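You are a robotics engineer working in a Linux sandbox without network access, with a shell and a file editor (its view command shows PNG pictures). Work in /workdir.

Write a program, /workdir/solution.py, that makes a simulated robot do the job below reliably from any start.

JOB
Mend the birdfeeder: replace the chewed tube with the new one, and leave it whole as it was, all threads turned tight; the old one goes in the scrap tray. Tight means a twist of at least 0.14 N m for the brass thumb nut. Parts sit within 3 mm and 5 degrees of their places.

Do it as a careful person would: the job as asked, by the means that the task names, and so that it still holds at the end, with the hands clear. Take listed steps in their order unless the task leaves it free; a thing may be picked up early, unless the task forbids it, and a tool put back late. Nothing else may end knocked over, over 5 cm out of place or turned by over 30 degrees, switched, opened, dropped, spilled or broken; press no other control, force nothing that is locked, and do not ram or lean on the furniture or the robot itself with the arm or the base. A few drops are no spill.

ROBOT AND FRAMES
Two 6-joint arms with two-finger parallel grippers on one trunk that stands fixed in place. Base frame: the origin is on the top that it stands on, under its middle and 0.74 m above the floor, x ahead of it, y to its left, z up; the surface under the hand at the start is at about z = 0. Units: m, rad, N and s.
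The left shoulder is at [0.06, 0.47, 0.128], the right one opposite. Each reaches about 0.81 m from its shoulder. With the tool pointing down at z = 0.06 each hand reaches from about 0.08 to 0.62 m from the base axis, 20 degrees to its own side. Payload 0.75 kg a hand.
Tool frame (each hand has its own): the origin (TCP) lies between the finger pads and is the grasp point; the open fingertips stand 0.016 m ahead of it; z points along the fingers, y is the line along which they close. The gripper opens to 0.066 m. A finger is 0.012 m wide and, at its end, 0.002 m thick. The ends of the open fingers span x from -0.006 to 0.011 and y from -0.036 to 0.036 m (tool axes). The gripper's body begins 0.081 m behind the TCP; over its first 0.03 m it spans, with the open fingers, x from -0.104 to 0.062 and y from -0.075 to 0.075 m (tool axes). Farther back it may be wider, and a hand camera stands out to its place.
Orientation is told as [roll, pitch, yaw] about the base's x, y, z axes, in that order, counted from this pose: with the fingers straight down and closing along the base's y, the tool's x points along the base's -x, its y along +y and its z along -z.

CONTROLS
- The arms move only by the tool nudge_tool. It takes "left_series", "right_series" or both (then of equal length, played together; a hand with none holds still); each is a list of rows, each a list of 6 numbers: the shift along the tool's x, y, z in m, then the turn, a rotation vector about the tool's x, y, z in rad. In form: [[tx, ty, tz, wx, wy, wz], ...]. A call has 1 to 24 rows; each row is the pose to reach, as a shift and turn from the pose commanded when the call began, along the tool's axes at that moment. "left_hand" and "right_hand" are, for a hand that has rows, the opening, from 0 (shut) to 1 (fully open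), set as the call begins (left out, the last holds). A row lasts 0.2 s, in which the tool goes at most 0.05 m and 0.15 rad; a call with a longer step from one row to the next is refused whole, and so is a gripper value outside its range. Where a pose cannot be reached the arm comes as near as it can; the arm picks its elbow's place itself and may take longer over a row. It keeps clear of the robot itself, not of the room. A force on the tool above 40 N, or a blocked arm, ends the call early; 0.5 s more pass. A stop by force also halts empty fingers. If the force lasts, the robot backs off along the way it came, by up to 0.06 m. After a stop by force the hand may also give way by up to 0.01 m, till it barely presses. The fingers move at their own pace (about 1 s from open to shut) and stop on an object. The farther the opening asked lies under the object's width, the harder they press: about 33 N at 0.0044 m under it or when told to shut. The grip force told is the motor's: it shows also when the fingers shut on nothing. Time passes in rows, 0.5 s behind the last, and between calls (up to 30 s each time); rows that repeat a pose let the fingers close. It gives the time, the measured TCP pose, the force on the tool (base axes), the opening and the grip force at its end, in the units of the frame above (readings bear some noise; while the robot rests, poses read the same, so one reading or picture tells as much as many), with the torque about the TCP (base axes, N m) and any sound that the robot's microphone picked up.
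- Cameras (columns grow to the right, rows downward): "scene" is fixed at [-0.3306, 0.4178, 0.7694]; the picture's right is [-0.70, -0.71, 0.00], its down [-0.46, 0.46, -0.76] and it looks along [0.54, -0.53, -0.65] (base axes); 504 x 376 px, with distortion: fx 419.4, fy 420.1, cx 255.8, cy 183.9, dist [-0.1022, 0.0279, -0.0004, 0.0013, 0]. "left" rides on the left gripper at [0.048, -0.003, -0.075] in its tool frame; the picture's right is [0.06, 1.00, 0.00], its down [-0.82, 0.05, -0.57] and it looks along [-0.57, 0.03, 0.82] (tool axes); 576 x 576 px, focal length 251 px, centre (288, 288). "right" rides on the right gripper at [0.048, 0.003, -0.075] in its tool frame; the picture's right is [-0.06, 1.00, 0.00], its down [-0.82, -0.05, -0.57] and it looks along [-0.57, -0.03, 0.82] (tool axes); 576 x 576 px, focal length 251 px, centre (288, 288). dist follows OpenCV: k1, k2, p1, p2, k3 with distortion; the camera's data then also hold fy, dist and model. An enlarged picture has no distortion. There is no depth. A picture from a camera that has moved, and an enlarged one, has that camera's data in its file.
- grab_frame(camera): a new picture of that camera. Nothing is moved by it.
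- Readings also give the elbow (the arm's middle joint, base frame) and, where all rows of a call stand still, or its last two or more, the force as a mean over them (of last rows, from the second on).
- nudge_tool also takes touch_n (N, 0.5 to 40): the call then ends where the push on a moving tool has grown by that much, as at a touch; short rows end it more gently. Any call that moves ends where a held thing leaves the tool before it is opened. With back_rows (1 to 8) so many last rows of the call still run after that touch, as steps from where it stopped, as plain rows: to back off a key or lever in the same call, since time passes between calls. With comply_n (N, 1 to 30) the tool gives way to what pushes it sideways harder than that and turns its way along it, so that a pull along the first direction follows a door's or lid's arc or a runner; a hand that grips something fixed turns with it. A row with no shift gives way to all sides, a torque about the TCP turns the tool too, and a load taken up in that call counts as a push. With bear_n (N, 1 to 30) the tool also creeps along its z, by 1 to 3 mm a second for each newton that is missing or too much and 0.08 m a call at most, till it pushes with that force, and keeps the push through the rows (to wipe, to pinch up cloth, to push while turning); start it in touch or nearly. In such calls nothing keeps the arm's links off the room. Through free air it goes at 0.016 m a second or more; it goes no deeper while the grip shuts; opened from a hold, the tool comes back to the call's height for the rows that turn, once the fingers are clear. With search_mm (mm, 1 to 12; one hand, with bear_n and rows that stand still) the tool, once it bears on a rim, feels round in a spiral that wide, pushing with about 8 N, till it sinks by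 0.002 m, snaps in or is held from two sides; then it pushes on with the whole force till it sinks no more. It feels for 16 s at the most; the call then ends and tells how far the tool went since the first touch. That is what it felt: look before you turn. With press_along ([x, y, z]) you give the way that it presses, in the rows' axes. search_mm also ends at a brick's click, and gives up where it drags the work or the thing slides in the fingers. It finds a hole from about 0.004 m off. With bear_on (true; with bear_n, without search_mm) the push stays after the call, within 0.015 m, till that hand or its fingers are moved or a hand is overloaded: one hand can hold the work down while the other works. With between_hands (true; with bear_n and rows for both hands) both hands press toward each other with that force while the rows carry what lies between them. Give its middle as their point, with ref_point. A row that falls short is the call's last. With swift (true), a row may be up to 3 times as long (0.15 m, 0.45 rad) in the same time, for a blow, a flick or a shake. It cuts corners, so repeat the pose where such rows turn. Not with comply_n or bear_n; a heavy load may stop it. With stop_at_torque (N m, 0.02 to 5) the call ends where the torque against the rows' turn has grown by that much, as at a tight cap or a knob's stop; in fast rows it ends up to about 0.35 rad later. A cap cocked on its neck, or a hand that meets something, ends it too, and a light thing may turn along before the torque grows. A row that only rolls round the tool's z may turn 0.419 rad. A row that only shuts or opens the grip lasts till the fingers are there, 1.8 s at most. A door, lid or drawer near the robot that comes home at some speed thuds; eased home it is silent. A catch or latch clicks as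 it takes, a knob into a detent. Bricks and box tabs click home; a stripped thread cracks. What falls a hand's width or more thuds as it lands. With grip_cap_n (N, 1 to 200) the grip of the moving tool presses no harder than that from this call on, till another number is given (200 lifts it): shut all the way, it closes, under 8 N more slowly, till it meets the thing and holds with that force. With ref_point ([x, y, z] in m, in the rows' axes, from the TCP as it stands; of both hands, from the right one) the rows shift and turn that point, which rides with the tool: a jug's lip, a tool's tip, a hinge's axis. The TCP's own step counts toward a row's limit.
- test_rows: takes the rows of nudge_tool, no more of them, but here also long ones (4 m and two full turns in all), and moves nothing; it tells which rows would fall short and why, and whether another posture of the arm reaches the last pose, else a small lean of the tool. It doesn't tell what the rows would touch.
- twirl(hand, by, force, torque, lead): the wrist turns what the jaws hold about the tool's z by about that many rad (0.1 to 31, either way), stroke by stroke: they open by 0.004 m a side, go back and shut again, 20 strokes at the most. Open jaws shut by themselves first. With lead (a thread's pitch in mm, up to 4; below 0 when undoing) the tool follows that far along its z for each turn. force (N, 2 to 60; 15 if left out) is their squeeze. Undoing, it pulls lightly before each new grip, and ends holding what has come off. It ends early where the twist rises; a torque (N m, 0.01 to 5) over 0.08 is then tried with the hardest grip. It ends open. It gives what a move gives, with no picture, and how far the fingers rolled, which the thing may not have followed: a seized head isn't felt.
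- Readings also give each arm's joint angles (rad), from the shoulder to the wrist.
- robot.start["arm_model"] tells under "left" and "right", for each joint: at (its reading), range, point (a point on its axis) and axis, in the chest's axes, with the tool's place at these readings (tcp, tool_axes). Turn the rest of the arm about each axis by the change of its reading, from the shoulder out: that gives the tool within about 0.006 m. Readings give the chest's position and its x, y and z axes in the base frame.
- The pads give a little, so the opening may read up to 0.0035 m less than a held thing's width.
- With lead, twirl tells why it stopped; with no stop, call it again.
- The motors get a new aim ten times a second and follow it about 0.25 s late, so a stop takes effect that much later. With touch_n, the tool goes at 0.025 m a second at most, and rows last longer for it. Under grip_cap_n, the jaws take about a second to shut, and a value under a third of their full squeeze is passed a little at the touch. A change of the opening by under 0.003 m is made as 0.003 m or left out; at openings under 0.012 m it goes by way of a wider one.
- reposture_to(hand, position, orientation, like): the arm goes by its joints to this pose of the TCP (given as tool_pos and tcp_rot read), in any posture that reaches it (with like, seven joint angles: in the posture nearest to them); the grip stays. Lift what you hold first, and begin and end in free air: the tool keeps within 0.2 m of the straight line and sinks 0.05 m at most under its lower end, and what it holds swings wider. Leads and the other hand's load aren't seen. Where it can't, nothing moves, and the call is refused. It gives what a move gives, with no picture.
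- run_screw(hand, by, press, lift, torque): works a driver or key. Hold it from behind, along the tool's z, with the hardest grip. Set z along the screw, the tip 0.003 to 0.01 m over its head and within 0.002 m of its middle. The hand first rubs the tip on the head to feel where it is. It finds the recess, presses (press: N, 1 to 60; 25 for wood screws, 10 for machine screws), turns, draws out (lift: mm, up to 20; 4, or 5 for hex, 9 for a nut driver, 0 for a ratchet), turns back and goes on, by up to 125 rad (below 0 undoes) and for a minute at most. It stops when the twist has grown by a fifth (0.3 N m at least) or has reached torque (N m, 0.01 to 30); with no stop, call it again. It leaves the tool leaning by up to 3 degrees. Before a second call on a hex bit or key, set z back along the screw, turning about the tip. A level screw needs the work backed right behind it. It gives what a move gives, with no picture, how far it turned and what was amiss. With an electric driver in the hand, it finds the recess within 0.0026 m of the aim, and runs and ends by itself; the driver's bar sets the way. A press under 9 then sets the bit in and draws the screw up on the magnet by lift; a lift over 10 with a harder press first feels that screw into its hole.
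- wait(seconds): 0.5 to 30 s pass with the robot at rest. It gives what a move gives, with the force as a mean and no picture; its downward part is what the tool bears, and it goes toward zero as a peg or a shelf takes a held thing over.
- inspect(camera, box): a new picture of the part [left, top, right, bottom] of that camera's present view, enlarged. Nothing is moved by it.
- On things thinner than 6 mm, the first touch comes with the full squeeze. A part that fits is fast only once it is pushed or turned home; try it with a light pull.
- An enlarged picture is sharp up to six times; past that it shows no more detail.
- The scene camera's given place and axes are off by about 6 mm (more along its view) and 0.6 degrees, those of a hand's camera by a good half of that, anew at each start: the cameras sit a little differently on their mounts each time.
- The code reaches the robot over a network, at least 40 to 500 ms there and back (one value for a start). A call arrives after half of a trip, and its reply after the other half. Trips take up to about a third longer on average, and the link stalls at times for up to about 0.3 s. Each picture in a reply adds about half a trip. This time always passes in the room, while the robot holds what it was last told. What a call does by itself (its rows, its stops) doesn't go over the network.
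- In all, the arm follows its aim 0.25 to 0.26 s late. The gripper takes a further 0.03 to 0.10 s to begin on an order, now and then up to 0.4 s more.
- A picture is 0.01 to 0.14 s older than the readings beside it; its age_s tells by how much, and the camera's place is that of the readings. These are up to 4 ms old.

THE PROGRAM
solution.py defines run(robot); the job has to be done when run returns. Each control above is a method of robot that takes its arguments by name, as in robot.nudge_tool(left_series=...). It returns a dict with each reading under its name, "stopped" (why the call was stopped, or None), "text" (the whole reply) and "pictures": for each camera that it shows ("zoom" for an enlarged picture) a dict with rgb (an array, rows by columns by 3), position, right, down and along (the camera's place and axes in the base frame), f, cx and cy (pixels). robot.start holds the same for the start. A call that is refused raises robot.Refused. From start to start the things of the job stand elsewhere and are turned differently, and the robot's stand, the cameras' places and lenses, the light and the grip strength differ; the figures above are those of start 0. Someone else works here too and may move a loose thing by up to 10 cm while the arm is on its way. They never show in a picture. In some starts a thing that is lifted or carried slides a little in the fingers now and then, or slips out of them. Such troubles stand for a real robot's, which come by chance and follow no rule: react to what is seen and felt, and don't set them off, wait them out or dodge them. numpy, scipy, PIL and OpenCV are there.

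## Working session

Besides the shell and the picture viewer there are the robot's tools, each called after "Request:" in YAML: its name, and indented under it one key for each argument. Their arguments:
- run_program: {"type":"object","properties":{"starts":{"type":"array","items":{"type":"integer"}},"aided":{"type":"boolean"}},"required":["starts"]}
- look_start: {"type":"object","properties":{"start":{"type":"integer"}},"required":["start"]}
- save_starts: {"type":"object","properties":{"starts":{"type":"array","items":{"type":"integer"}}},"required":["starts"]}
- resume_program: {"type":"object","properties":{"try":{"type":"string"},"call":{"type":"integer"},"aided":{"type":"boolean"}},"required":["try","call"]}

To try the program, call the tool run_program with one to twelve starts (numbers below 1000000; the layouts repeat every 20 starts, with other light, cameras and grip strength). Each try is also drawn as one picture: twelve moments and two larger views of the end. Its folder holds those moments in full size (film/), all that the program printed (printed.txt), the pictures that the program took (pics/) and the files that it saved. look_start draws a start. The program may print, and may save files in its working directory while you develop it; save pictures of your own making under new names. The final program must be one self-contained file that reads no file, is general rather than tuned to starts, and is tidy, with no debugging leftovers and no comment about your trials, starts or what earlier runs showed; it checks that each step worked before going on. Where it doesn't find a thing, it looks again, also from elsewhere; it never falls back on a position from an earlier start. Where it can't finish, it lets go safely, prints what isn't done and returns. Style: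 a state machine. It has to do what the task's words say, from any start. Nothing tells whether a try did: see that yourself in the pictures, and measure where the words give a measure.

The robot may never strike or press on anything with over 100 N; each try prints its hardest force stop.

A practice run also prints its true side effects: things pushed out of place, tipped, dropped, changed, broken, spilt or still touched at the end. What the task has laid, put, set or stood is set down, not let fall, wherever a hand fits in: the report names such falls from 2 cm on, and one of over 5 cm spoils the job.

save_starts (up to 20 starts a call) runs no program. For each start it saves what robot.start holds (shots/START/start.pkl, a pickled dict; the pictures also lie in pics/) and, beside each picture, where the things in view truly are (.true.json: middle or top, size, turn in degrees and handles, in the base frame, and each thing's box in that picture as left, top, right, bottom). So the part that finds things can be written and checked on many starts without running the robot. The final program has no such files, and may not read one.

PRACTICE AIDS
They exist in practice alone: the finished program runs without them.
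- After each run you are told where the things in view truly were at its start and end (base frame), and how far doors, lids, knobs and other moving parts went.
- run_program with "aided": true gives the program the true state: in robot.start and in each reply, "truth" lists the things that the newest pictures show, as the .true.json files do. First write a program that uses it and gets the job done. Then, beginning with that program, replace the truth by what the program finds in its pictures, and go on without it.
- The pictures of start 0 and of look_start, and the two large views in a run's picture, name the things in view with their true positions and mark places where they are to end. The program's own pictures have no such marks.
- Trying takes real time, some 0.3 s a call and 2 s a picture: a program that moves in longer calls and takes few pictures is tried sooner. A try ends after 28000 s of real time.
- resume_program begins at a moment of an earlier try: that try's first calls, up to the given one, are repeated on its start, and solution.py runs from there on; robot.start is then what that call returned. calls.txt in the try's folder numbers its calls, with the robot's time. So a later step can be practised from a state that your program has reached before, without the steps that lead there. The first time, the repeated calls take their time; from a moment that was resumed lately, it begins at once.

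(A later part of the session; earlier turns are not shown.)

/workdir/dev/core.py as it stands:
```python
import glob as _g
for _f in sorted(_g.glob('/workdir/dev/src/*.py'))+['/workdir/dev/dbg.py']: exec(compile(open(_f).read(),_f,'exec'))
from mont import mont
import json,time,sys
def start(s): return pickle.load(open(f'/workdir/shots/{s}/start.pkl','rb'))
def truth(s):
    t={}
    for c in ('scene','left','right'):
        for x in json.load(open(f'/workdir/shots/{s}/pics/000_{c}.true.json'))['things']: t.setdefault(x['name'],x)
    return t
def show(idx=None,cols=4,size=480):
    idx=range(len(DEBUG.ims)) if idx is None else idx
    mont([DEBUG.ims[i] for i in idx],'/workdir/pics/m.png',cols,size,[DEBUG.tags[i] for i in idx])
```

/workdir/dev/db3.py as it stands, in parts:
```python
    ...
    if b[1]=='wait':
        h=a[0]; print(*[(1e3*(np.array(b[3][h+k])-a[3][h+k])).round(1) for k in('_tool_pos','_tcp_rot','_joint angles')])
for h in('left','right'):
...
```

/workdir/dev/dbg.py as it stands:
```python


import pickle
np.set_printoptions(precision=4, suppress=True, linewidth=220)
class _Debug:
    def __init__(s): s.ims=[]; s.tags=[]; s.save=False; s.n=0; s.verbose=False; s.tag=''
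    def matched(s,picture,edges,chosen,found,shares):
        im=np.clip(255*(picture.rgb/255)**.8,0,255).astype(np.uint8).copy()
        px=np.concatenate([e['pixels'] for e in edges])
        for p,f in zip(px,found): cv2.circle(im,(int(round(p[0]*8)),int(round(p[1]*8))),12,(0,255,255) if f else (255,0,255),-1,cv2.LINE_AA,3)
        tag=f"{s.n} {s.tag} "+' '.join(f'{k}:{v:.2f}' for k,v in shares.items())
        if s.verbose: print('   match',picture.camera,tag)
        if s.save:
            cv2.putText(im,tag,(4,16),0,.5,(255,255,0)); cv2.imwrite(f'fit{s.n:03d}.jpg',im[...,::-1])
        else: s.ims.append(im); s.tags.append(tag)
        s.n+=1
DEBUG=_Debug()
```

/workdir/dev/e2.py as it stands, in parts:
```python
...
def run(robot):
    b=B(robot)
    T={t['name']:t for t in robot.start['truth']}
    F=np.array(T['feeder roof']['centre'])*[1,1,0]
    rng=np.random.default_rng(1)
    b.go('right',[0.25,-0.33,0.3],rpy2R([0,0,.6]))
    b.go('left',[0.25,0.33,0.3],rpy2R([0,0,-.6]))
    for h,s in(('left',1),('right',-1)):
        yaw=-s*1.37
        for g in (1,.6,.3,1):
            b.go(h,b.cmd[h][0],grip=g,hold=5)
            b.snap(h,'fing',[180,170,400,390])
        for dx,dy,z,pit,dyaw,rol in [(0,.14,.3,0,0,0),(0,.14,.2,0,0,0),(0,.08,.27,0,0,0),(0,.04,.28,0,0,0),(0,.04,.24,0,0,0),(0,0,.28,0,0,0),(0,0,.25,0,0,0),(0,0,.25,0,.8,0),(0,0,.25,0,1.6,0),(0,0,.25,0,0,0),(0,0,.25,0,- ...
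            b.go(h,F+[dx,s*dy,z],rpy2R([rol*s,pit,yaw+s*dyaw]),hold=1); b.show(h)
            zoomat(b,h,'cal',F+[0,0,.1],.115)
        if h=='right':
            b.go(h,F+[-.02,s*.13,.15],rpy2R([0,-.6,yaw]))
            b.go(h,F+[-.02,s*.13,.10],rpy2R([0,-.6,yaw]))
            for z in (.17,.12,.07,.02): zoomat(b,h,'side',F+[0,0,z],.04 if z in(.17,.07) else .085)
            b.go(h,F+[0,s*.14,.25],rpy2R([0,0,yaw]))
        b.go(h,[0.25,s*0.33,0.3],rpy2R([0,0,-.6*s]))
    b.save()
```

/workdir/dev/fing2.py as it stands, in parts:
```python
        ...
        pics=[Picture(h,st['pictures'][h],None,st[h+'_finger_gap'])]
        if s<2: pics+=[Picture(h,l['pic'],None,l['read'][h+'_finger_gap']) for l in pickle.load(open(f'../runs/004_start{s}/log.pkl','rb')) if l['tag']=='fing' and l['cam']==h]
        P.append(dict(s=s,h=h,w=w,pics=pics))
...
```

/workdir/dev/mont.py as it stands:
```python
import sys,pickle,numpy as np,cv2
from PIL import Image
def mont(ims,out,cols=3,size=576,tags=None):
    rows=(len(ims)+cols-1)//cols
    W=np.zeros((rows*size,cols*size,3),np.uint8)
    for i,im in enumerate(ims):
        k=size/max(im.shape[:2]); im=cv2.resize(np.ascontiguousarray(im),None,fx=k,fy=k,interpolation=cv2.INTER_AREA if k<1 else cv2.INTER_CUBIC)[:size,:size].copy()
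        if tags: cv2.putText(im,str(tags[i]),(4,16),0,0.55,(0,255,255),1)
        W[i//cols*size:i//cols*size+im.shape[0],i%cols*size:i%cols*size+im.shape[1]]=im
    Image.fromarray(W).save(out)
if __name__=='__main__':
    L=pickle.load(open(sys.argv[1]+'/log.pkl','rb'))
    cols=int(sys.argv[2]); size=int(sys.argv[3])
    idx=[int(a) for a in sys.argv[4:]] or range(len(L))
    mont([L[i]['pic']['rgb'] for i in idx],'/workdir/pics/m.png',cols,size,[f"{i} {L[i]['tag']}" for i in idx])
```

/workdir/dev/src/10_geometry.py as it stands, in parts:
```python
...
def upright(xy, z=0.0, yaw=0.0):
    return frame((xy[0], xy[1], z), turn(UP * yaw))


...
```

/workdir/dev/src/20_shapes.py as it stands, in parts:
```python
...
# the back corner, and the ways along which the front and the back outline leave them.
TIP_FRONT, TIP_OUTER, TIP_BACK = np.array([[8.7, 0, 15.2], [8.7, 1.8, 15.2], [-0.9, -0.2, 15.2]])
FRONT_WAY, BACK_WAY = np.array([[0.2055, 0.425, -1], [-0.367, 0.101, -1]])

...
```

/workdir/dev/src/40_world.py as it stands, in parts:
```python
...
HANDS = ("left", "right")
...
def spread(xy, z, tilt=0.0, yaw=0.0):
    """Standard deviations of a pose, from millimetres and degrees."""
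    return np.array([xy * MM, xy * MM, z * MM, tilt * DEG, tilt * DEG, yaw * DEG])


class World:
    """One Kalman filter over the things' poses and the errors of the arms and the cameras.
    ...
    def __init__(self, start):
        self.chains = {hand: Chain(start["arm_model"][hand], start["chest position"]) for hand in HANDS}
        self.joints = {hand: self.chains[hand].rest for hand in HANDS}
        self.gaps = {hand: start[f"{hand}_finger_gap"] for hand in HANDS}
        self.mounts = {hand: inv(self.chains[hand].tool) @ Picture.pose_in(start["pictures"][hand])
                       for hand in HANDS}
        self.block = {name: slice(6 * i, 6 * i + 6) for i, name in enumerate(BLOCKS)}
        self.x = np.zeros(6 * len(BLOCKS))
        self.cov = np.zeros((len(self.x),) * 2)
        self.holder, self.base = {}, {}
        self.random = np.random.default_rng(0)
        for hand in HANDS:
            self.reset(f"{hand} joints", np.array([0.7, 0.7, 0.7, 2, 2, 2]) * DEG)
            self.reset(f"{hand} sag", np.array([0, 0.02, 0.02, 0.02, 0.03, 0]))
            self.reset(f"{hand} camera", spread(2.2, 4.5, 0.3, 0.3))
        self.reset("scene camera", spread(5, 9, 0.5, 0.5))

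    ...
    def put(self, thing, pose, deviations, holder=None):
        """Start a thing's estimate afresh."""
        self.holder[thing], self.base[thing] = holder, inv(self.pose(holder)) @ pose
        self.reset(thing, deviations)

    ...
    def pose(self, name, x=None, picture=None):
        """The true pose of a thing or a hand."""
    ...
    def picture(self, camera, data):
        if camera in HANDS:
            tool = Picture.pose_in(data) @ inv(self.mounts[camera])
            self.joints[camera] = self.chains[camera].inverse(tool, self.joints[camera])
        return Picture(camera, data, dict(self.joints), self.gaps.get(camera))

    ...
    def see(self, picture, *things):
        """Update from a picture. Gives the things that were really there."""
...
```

View /workdir/start0/pics/000_scene.png

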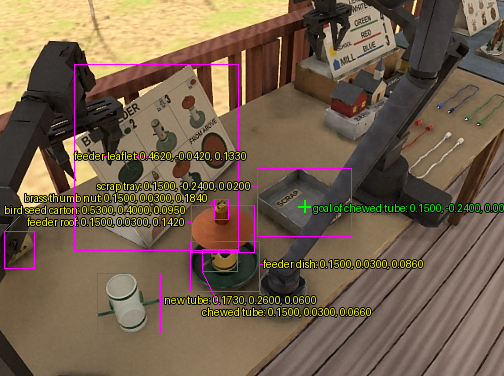

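```bash
cd /workdir; python3 - <<'E'
import pickle
for r in ('003_start0','004_start0','004_start1'):
    L=pickle.load(open(f'runs/{r}/log.pkl','rb'))
    print(r,[(i,l['tag'],l.get('cam'),round(l['pic']['f'])) for i,l in enumerate(L)])
E
python3 dev/mont.py runs/004_start0 6 320
```

```text
003_start0 [(0, 'leaf', 'scene', 810), (1, 'feeder', 'scene', 1560), (2, 'l1', 'left', 251), (3, 'l1z', 'left', 1505), (4, 'l2', 'left', 251), (5, 'l3', 'left', 251), (6, 'l4', 'left', 251), (7, 'l5', 'left', 251), (8, 'r1', 'right', 251), (9, 'r2', 'right', 251), (10, 'r2z', 'right', 1204), (11, 'r3', 'right', 251)]
004_start0 [(0, 'fing', 'left', 657), (1, 'fing', 'left', 657), (2, 'fing', 'left', 657), (3, 'fing', 'left', 657), (4, 'cal', 'left', 830), (5, 'cal', 'left', 607), (6, 'cal', 'left', 675), (7, 'cal', 'left', 623), (8, 'cal', 'left', 541), (9, 'cal', 'left', 543), (10, 'cal', 'left', 468), (11, 'cal', 'left', 469), (12, 'cal', 'left', 466), (13, 'cal', 'left', 471), (14, 'cal', 'left', 477), (15, 'cal', 'left', 472), (16, 'cal', 'left', 545), (17, 'cal', 'left', 620), (18, 'cal', 'left', 605), (19, 'cal', 'left', 666), (20, 'cal', 'left', 628), (21, 'cal', 'left', 610), (22, 'cal', 'left', 666), (23, 'cal', 'left', 657), (24, 'cal', 'left', 631), (25, 'cal', 'left', 600), (26, 'cal', 'left', 607), (27, 'cal', 'left', 826), (28, 'fing', 'right', 657), (29, 'fing', 'right', 657), (30, 'fing', 'right', 657), (31, 'fing', 'right', 657), (32, 'cal', 'right', 816), (33, 'cal', 'right', 571), (34, 'cal', 'right', 669), (35, 'cal', 'right', 615), (36, 'cal', 'right', 512), (37, 'cal', 'right', 539), (38, 'cal', 'right', 457), (39, 'cal', 'right', 442), (40, 'cal', 'right', 424), (41, 'cal', 'right', 459), (42, 'cal', 'right', 462), (43, 'cal', 'right', 454), (44, 'cal', 'right',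 533), (45, 'cal', 'right', 605), (46, 'cal', 'right', 585), (47, 'cal', 'right', 639), (48, 'cal', 'right', 615), (49, 'cal', 'right', 587), (50, 'cal', 'right', 648), (51, 'cal', 'right', 631), (52, 'cal', 'right', 620), (53, 'cal', 'right', 610), (54, 'cal', 'right', 578), (55, 'cal', 'right', 807), (56, 'side', 'right', 1175), (57, 'side', 'right', 669), (58, 'side', 'right', 1505), (59, 'side', 'right', 826)]
004_start1 [(0, 'fing', 'left', 657), (1, 'fing', 'left', 657), (2, 'fing', 'left', 657), (3, 'fing', 'left', 657), (4, 'cal', 'left', 821), (5, 'cal', 'left', 600), (6, 'cal', 'left', 678), (7, 'cal', 'left', 626), (8, 'cal', 'left', 545), (9, 'cal', 'left', 539), (10, 'cal', 'left', 483), (11, 'cal', 'left', 482), (12, 'cal', 'left', 482), (13, 'cal', 'left', 485), (14, 'cal', 'left', 486), (15, 'cal', 'left', 486), (16, 'cal', 'left', 549), (17, 'cal', 'left', 620), (18, 'cal', 'left', 605), (19, 'cal', 'left', 672), (20, 'cal', 'left', 628), (21, 'cal', 'left', 615), (22, 'cal', 'left', 675), (23, 'cal', 'left', 660), (24, 'cal', 'left', 631), (25, 'cal', 'left', 600), (26, 'cal', 'left', 602), (27, 'cal', 'left', 826), (28, 'fing', 'right', 657), (29, 'fing', 'right', 657), (30, 'fing', 'right', 657), (31, 'fing', 'right', 657), (32, 'cal', 'right', 812), (33, 'cal', 'right', 549), (34, 'cal', 'right', 663), (35, 'cal', 'right', 642), (36, 'cal', 'right', 527), (37, 'cal', 'right', 571), (38, 'cal', 'right', 475), (39, 'cal', 'right', 426), (40, 'cal', 'right', 373), (41, 'cal', 'right', 483), (42, 'cal', 'right', 485), (43, 'cal', 'right', 486), (44, 'cal', 'right', 541), (45, 'cal', 'right', 607), (46, 'cal', 'right', 592), (47, 'cal', 'right', 626), (48, 'cal', 'right', 628), (49, 'cal', 'right', 580), (50, 'cal', 'right', 651), (51, 'cal', 'right', 623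), (52, 'cal', 'right', 634), (53, 'cal', 'right', 666), (54, 'cal', 'right', 556), (55, 'cal', 'right', 798), (56, 'side', 'right', 1279), (57, 'side', 'right', 722), (58, 'side', 'right', 1505), (59, 'side', 'right', 915)]
```

View /workdir/pics/m.png

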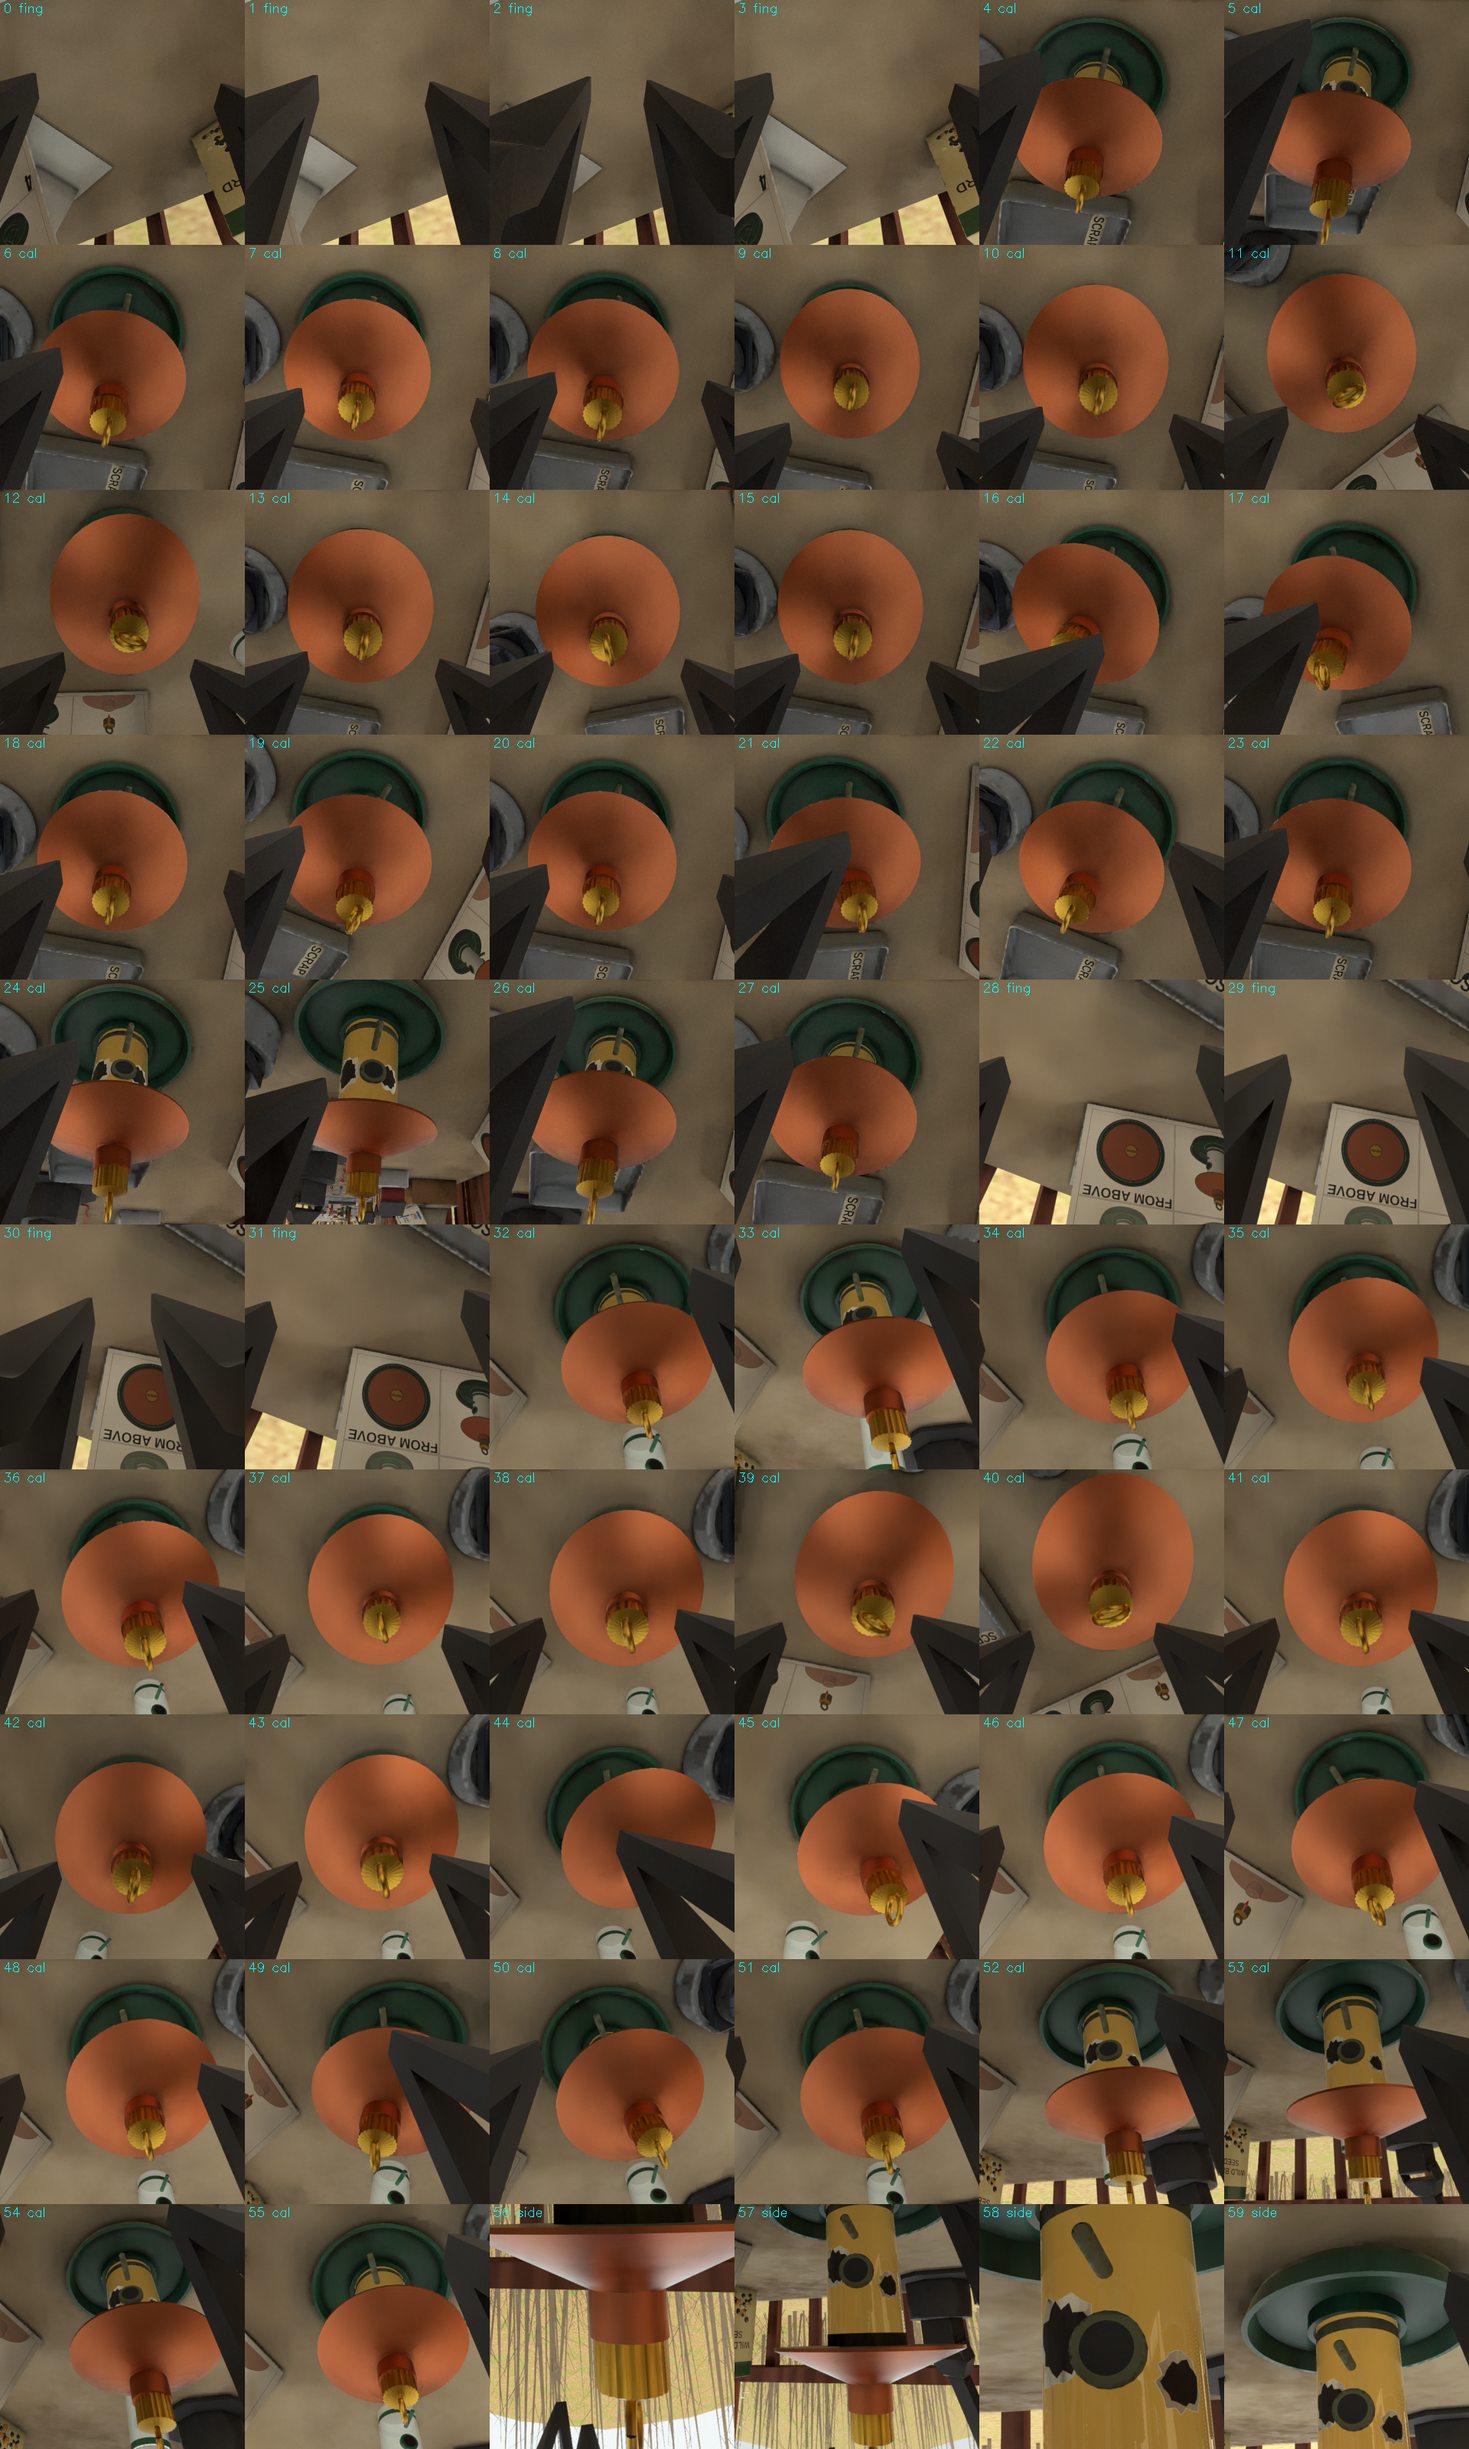

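```bash
cd /workdir/dev; python3 - <<'E'
import re
s=open('src/20_shapes.py').read()
s=s.replace("np.array([[6.5, 0, 16], [6.5, 1.8, 16], [-3.1, 0, 16.3]])","np.array([[8.7, 0, 15.2], [8.7, 1.8, 15.2], [-0.9, -0.2, 15.2]])")
s=s.replace("np.array([[0.2, 0.45, -1], [-0.2, 0.03, -1]])","np.array([[0.2055, 0.425, -1], [-0.367, 0.101, -1]])")
open('src/20_shapes.py','w').write(s)
s=open('src/40_world.py').read()
s=s.replace("spread(2.5, 3.5, 0.35, 0.35)","spread(2.2, 4.5, 0.3, 0.3)")
open('src/40_world.py','w').write(s)
E
cat > t1.py <<'E'
from core import *
s=int(sys.argv[1]); L=pickle.load(open(f'../runs/004_start{s}/log.pkl','rb'))
st=start(s); w=World(st); T=truth(s); F=np.array(T['feeder roof']['centre'][:2])
w.put('dish',upright(F+[.004,-.003]),spread(6,0.2))
w.put('old',upright(F+[.004,-.003],.006),spread(1,.2),'dish')
w.put('roof',upright(F+[.004,-.003],.119),spread(.7,.3,.2),'dish')
w.put('nut',upright(F+[.004,-.003],.165),spread(.3,.3,.1),'dish')
DEBUG.verbose=True
for i,l in enumerate(L[:38 if s else 60]):
    for h in HANDS:
        w.joints[h]=np.array(l['read'][h+'_joint angles'])[w.chains[h].live]; w.gaps[h]=l['read'][h+'_finger_gap']
    h=l['cam']; t=time.time(); pic=w.picture(h,l['pic']); DEBUG.tag=str(i)
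    got=w.see(pic,h) if l['tag']=='fing' else w.see(pic,'dish','roof','nut','old')
    print(i,got,round(time.time()-t,2),w.pose('dish')[:3,3],w.x[w.block[h+' joints']]/DEG)
show(range(0,len(DEBUG.ims),4),4,400)
E
python3 t1.py 0 | cut -c1-170
```

```text
   match left 0 0 left:0.98
0 ['left'] 0.08 [0.154 0.027 0.   ] [-0.  0. -0.  0.  0. -0.]
   match left 1 1 left:1.00
1 ['left'] 0.08 [0.154 0.027 0.   ] [-0. -0. -0. -0. -0. -0.]
   match left 2 2 left:1.00
2 ['left'] 0.07 [0.154 0.027 0.   ] [-0. -0. -0. -0. -0.  0.]
   match left 3 3 left:0.98
3 ['left'] 0.08 [0.154 0.027 0.   ] [-0. -0.  0. -0. -0.  0.]
   match left 4 4 dish:0.86 roof:0.99 nut:1.00 old:0.00
   match left 5 4 dish:0.86 roof:0.99 nut:1.00
4 ['dish', 'roof', 'nut'] 0.36 [ 0.1519  0.0312 -0.    ] [-0.125   0.2213 -0.1017 -1.8741  0.6325  0.5558]
   match left 6 5 dish:0.75 roof:0.95 nut:0.74 old:0.38
   match left 7 5 dish:0.75 roof:0.97 nut:0.74
5 ['dish', 'roof', 'nut'] 0.31 [0.152  0.0321 0.    ] [-0.0946  0.2793 -0.2033 -1.9003  0.8275  0.6738]
   match left 8 6 dish:0.78 roof:0.93 nut:0.83 old:0.00
   match left 9 6 dish:0.78 roof:0.93 nut:0.83
6 ['dish', 'roof', 'nut'] 0.33 [0.1518 0.0328 0.    ] [-0.0922  0.2495 -0.13   -1.9088  0.865   0.6596]
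   match left 10 7 dish:0.73 roof:0.91 nut:0.77 old:0.00
   match left 11 7 dish:0.73 roof:0.91 nut:0.77
7 ['dish', 'roof', 'nut'] 0.32 [0.152  0.0322 0.    ] [-0.0626  0.3479 -0.2231 -1.9043  0.8964  0.7976]
   match left 12 8 dish:0.80 roof:0.88 nut:0.82 old:0.00
   match left 13 8 dish:0.80 roof:0.88 nut:0.83
8 ['dish', 'roof', 'nut'] 0.29 [0.1519 0.0325 0.    ] [-0.065   0.3361 -0.2231 -1.9112  0.9203  0.7841]
   match left 14 9 dish:1.00 roof:0.88 nut:0.79 old:0.00
   match left 15 9 dish:1.00 roof:0.88 nut:0.79
9 ['dish', 'roof', 'nut'] 0.37 [0.152  0.0321 0.    ] [-0.0482  0.4201 -0.2796 -1.9258  0.9147  0.8205]
   match left 16 10 dish:0.00 roof:0.88 nut:0.77 old:0.00
   match left 17 10 roof:0.88 nut:0.78 old:0.00
   match left 18 10 roof:0.88 nut:0.78
10 ['roof', 'nut'] 0.37 [0.152  0.0319 0.    ] [-0.0454  0.4543 -0.2993 -1.9269  0.8888  0.832 ]
   match left 19 11 dish:0.25 roof:0.89 nut:0.86 old:0.00
   match left 20 11 dish:0.19 roof:0.89 nut:0.86
   match left 21 11 roof:0.89 nut:0.84
11 ['roof', 'nut'] 0.39 [0.1521 0.032  0.    ] [-0.072   0.4511 -0.2968 -1.9416  0.8637  0.7851]
   match left 22 12 dish:0.75 roof:0.91 nut:0.88 old:0.00
   match left 23 12 dish:0.75 roof:0.91 nut:0.88
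12 ['dish', 'roof', 'nut'] 0.29 [0.152  0.0323 0.    ] [-0.0807  0.4254 -0.2654 -1.9243  0.9441  0.7819]
   match left 24 13 dish:0.00 roof:0.88 nut:0.70 old:0.00
   match left 25 13 roof:0.88 nut:0.72 old:0.00
   match left 26 13 roof:0.88 nut:0.72
13 ['roof', 'nut'] 0.38 [0.1521 0.0323 0.    ] [-0.0865  0.4296 -0.2805 -1.9265  0.9418  0.7737]
   match left 27 14 dish:0.00 roof:0.84 nut:0.69 old:0.00
   match left 28 14 roof:0.84 nut:0.69 old:0.00
   match left 29 14 roof:0.84 nut:0.69
14 ['roof', 'nut'] 0.53 [0.1521 0.0322 0.    ] [-0.0782  0.4428 -0.2918 -1.927   0.953   0.7923]
   match left 30 15 dish:0.00 roof:0.89 nut:0.78 old:0.00
   match left 31 15 roof:0.89 nut:0.77 old:0.00
   match left 32 15 roof:0.89 nut:0.77
15 ['roof', 'nut'] 0.39 [0.1521 0.0321 0.    ] [-0.0783  0.4623 -0.3134 -1.928   0.9546  0.7922]
   match left 33 16 dish:0.70 roof:0.88 nut:0.65 old:0.00
   match left 34 16 dish:0.70 roof:0.88 nut:0.65
16 ['dish', 'roof', 'nut'] 0.3 [0.1521 0.0322 0.    ] [-0.0814  0.4373 -0.2944 -1.9388  0.9508  0.7921]
   match left 35 17 dish:0.71 roof:0.82 nut:0.67 old:0.00
   match left 36 17 dish:0.71 roof:0.82 nut:0.69
17 ['dish', 'roof', 'nut'] 0.47 [0.1521 0.0324 0.    ] [-0.0818  0.3694 -0.2444 -1.9336  0.9463  0.7798]
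   match left 37 18 dish:0.70 roof:0.86 nut:0.85 old:0.00
   match left 38 18 dish:0.70 roof:0.86 nut:0.85
18 ['dish', 'roof', 'nut'] 0.42 [0.1521 0.0324 0.    ] [-0.0853  0.3894 -0.2594 -1.9265  0.9514  0.7741]
   match left 39 19 dish:0.84 roof:1.00 nut:0.86 old:0.00
   match left 40 19 dish:0.84 roof:1.00 nut:0.86
19 ['dish', 'roof', 'nut'] 0.31 [0.152  0.0324 0.    ] [-0.0842  0.3403 -0.2442 -1.9225  0.9497  0.7925]
   match left 41 20 dish:0.67 roof:0.89 nut:0.76 old:0.00
   match left 42 20 dish:0.67 roof:0.89 nut:0.76
20 ['dish', 'roof', 'nut'] 0.31 [0.1521 0.0324 0.    ] [-0.0753  0.355  -0.25   -1.9345  0.9567  0.7947]
   match left 43 21 dish:0.78 roof:0.98 nut:0.86 old:0.00
   match left 44 21 dish:0.78 roof:0.98 nut:0.86
21 ['dish', 'roof', 'nut'] 0.29 [0.152  0.0326 0.0001] [-0.0733  0.2627 -0.2269 -1.9374  0.9615  0.8173]
   match left 45 22 dish:0.63 roof:0.93 nut:0.85 old:0.00
   match left 46 22 dish:0.63 roof:0.93 nut:0.85
22 ['dish', 'roof', 'nut'] 0.31 [0.1521 0.0327 0.0001] [-0.0821  0.2132 -0.1768 -1.9461  0.9577  0.8166]
   match left 47 23 dish:0.68 roof:0.97 nut:0.85 old:0.00
   match left 48 23 dish:0.68 roof:0.97 nut:0.85
23 ['dish', 'roof', 'nut'] 0.3 [0.1521 0.0327 0.0001] [-0.08    0.2416 -0.1868 -1.9468  0.962   0.8198]
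   match left 49 24 dish:0.73 roof:0.84 nut:0.54 old:0.50
24 ['dish', 'roof', 'nut', 'old'] 0.19 [0.1522 0.0327 0.0001] [-0.0767  0.2607 -0.2508 -1.9598  0.9605  0.8077]
   match left 50 25 dish:0.89 roof:0.80 nut:0.57 old:0.56
25 ['dish', 'roof', 'nut', 'old'] 0.21 [0.1523 0.0328 0.0001] [-0.0728  0.2417 -0.2751 -1.9812  0.976   0.8013]
   match left 51 26 dish:0.74 roof:0.88 nut:0.69 old:0.38
   match left 52 26 dish:0.74 roof:0.86 nut:0.69
26 ['dish', 'roof', 'nut'] 0.33 [0.1522 0.0328 0.0001] [-0.0695  0.2731 -0.2663 -1.9808  0.9786  0.8043]
   match left 53 27 dish:0.83 roof:0.97 nut:0.82 old:0.00
   match left 54 27 dish:0.83 roof:0.97 nut:0.82
27 ['dish', 'roof', 'nut'] 0.46 [0.1522 0.0328 0.0001] [-0.0642  0.2878 -0.2625 -1.988   0.9805  0.8117]
   match right 55 28 right:1.00
28 ['right'] 0.07 [0.1522 0.0328 0.0001] [-0. -0.  0. -0. -0. -0.]
   match right 56 29 right:1.00
29 ['right'] 0.07 [0.1522 0.0328 0.0001] [ 0.  0. -0. -0.  0. -0.]
   match right 57 30 right:0.92
30 ['right'] 0.07 [0.1522 0.0328 0.0001] [ 0. -0. -0. -0. -0.  0.]
   match right 58 31 right:1.00
31 ['right'] 0.07 [0.1522 0.0328 0.0001] [ 0. -0. -0. -0. -0.  0.]
   match right 59 32 dish:0.97 roof:0.90 nut:0.88 old:0.00
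   match right 60 32 dish:0.97 roof:0.90 nut:0.88
32 ['dish', 'roof', 'nut'] 0.36 [0.1483 0.032  0.0001] [-0.0691  0.4563 -0.7379 -1.3344  1.3745  1.2917]
   match right 61 33 dish:0.84 roof:0.88 nut:0.70 old:0.38
   match right 62 33 dish:0.84 roof:0.88 nut:0.70
33 ['dish', 'roof', 'nut'] 0.31 [0.1481 0.032  0.0001] [-0.0243  0.4794 -0.7594 -1.3902  1.3679  1.2162]
   match right 63 34 dish:0.98 roof:0.93 nut:0.85 old:0.00
   match right 64 34 dish:0.98 roof:0.93 nut:0.85
34 ['dish', 'roof', 'nut'] 0.29 [0.1459 0.0315 0.0001] [ 0.3992  0.6606 -0.499  -1.3542  1.2843  1.9596]
   match right 65 35 dish:0.88 roof:0.87 nut:0.86 old:0.00
   match right 66 35 dish:0.88 roof:0.87 nut:0.86
35 ['dish', 'roof', 'nut'] 0.3 [0.1435 0.031  0.    ] [ 0.6502  0.3119 -0.2896 -1.3443  1.1867  1.9777]
   match right 67 36 dish:0.93 roof:0.93 nut:0.75 old:0.00
   match right 68 36 dish:0.90 roof:0.93 nut:0.75
36 ['dish', 'roof', 'nut'] 0.29 [0.143  0.0309 0.    ] [ 0.7015  0.2154 -0.2789 -1.3471  1.1856  1.9646]
   match right 69 37 dish:0.97 roof:0.88 nut:0.86 old:0.00
   match right 70 37 dish:0.97 roof:0.88 nut:0.86
37 ['dish', 'roof', 'nut'] 0.29 [0.1435 0.031  0.    ] [ 0.6877  0.28   -0.257  -1.394   1.2665  2.0615]
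   match right 71 38 dish:0.38 roof:0.89 nut:0.84 old:0.00
   match right 72 38 dish:0.38 roof:0.89 nut:0.84
   match right 73 38 roof:0.89 nut:0.84
38 ['roof', 'nut'] 0.38 [0.1429 0.0309 0.0001] [ 0.7523  0.1864 -0.2007 -1.4055  1.2396  2.051 ]
   match right 74 39 dish:0.00 roof:0.94 nut:0.90 old:0.00
   match right 75 39 roof:0.94 nut:0.90 old:0.00
   match right 76 39 roof:0.94 nut:0.90
39 ['roof', 'nut'] 0.38 [0.14   0.0302 0.    ] [ 0.9937  0.2815 -0.2476 -1.3299  1.6193  1.9081]
   match right 77 40 dish:0.00 roof:0.91 nut:0.78 old:0.00
   match right 78 40 roof:0.91 nut:0.78 old:0.00
   match right 79 40 roof:0.91 nut:0.78
40 ['roof', 'nut'] 0.38 [0.1396 0.0302 0.    ] [ 1.0111  0.4401 -0.3055 -1.3018  1.7806  1.8151]
   match right 80 41 dish:0.50 roof:0.90 nut:0.92 old:0.00
   match right 81 41 dish:0.50 roof:0.90 nut:0.92
41 ['dish', 'roof', 'nut'] 0.28 [0.1391 0.0301 0.    ] [ 1.071   0.3673 -0.2724 -1.3147  1.7821  1.8598]
   match right 82 42 dish:0.75 roof:0.87 nut:0.67 old:0.00
   match right 83 42 dish:0.75 roof:0.87 nut:0.67
42 ['dish', 'roof', 'nut'] 0.39 [0.1389 0.0299 0.    ] [ 1.1201  0.3269 -0.2499 -1.3198  1.7996  1.9346]
   match right 84 43 dish:0.50 roof:0.89 nut:0.84 old:0.00
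   match right 85 43 dish:0.50 roof:0.89 nut:0.84
43 ['dish', 'roof', 'nut'] 0.29 [0.1386 0.0298 0.    ] [ 1.1512  0.2975 -0.2286 -1.3251  1.8091  1.9528]
   match right 86 44 dish:0.94 roof:1.00 nut:0.00 old:0.00
   match right 87 44 dish:0.94 roof:1.00 old:0.00
   match right 88 44 dish:0.94 roof:1.00
44 ['dish', 'roof'] 0.35 [0.1386 0.0298 0.    ] [ 1.1526  0.2984 -0.2203 -1.3216  1.8074  1.9494]
   match right 89 45 dish:0.96 roof:0.85 nut:0.80 old:0.00
   match right 90 45 dish:0.96 roof:0.85 nut:0.80
45 ['dish', 'roof', 'nut'] 0.42 [0.1384 0.0298 0.    ] [ 1.1781  0.2704 -0.1818 -1.3109  1.8121  1.925 ]
   match right 91 46 dish:0.87 roof:0.93 nut:0.82 old:0.00
   match right 92 46 dish:0.87 roof:0.93 nut:0.82
46 ['dish', 'roof', 'nut'] 0.3 [0.1383 0.0298 0.    ] [ 1.1814  0.2908 -0.1959 -1.3147  1.8174  1.9246]
   match right 93 47 dish:0.93 roof:0.95 nut:0.83 old:0.00
   match right 94 47 dish:0.93 roof:0.95 nut:0.83
47 ['dish', 'roof', 'nut'] 0.31 [0.1377 0.0296 0.0001] [ 1.2488  0.1586 -0.1012 -1.318   1.8086  1.9963]
   match right 95 48 dish:0.93 roof:0.93 nut:0.81 old:0.00
   match right 96 48 dish:0.93 roof:0.93 nut:0.81
48 ['dish', 'roof', 'nut'] 0.3 [0.1378 0.0297 0.0001] [ 1.2401  0.2035 -0.1051 -1.321   1.8133  1.9849]
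   match right 97 49 dish:0.87 roof:0.91 nut:0.86 old:0.00
   match right 98 49 dish:0.87 roof:0.93 nut:0.85
49 ['dish', 'roof', 'nut'] 0.3 [0.1378 0.0297 0.0001] [ 1.2524  0.1701 -0.1418 -1.3354  1.825   2.0052]
   match right 99 50 dish:0.91 roof:0.95 nut:0.88 old:0.00
   match right 100 50 dish:0.91 roof:0.95 nut:0.88
50 ['dish', 'roof', 'nut'] 0.4 [0.1375 0.0296 0.0001] [ 1.2958  0.1205 -0.0691 -1.3546  1.8168  2.015 ]
   match right 101 51 dish:0.91 roof:0.94 nut:0.86 old:0.00
   match right 102 51 dish:0.91 roof:0.94 nut:0.86
51 ['dish', 'roof', 'nut'] 0.32 [0.1375 0.0296 0.0001] [ 1.2945  0.1349 -0.0817 -1.3539  1.8227  2.0099]
   match right 103 52 dish:0.81 roof:0.72 nut:0.61 old:0.56
52 ['dish', 'roof', 'nut', 'old'] 0.18 [0.1376 0.0296 0.0001] [ 1.3084  0.1182 -0.1827 -1.3834  1.8295  1.9921]
   match right 104 53 dish:0.95 roof:0.76 nut:0.91 old:0.55
53 ['dish', 'roof', 'nut', 'old'] 0.17 [0.1375 0.0295 0.0001] [ 1.347   0.057  -0.1399 -1.4461  1.8199  2.0276]
   match right 105 54 dish:0.81 roof:0.90 nut:0.71 old:0.50
54 ['dish', 'roof', 'nut', 'old'] 0.17 [0.1375 0.0295 0.0001] [ 1.3554  0.0725 -0.0999 -1.4478  1.811   2.0161]
   match right 106 55 dish:0.97 roof:0.91 nut:1.00 old:0.00
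   match right 107 55 dish:0.97 roof:0.91 nut:1.00
55 ['dish', 'roof', 'nut'] 0.32 [0.1373 0.0294 0.0001] [ 1.3732  0.0594 -0.0565 -1.4496  1.8166  2.0181]
   match right 108 56 dish:0.00 roof:0.52 nut:0.32 old:0.00
   match right 109 56 roof:0.48 nut:0.41 old:0.00
   match right 110 56 roof:0.10 nut:0.57
   match right 111 56 nut:0.51
56 ['nut'] 0.42 [0.1378 0.0294 0.0001] [ 1.3759  0.0952 -0.1413 -1.5497  1.807   2.0127]
   match right 112 57 dish:0.86 roof:0.24 nut:0.35 old:0.62
   match right 113 57 dish:0.84 nut:0.49 old:0.50
57 ['dish', 'nut', 'old'] 0.28 [0.1379 0.0295 0.0001] [ 1.3835  0.1134 -0.2406 -1.5939  1.813   2.0371]
   match right 114 58 dish:0.88 roof:0.00 nut:0.00 old:0.68
   match right 115 58 dish:0.88 nut:0.00 old:0.68
   match right 116 58 dish:0.88 old:0.68
58 ['dish', 'old'] 0.33 [0.138  0.0295 0.    ] [ 1.3863  0.1066 -0.2281 -1.6139  1.7965  2.0578]
   match right 117 59 dish:0.98 roof:0.00 nut:0.00 old:0.47
   match right 118 59 dish:0.98 nut:0.00 old:0.47
   match right 119 59 dish:0.98 old:0.58
59 ['dish', 'old'] 0.49 [0.138  0.0295 0.    ] [ 1.3884  0.0948 -0.2134 -1.626   1.7897  2.0815]
```

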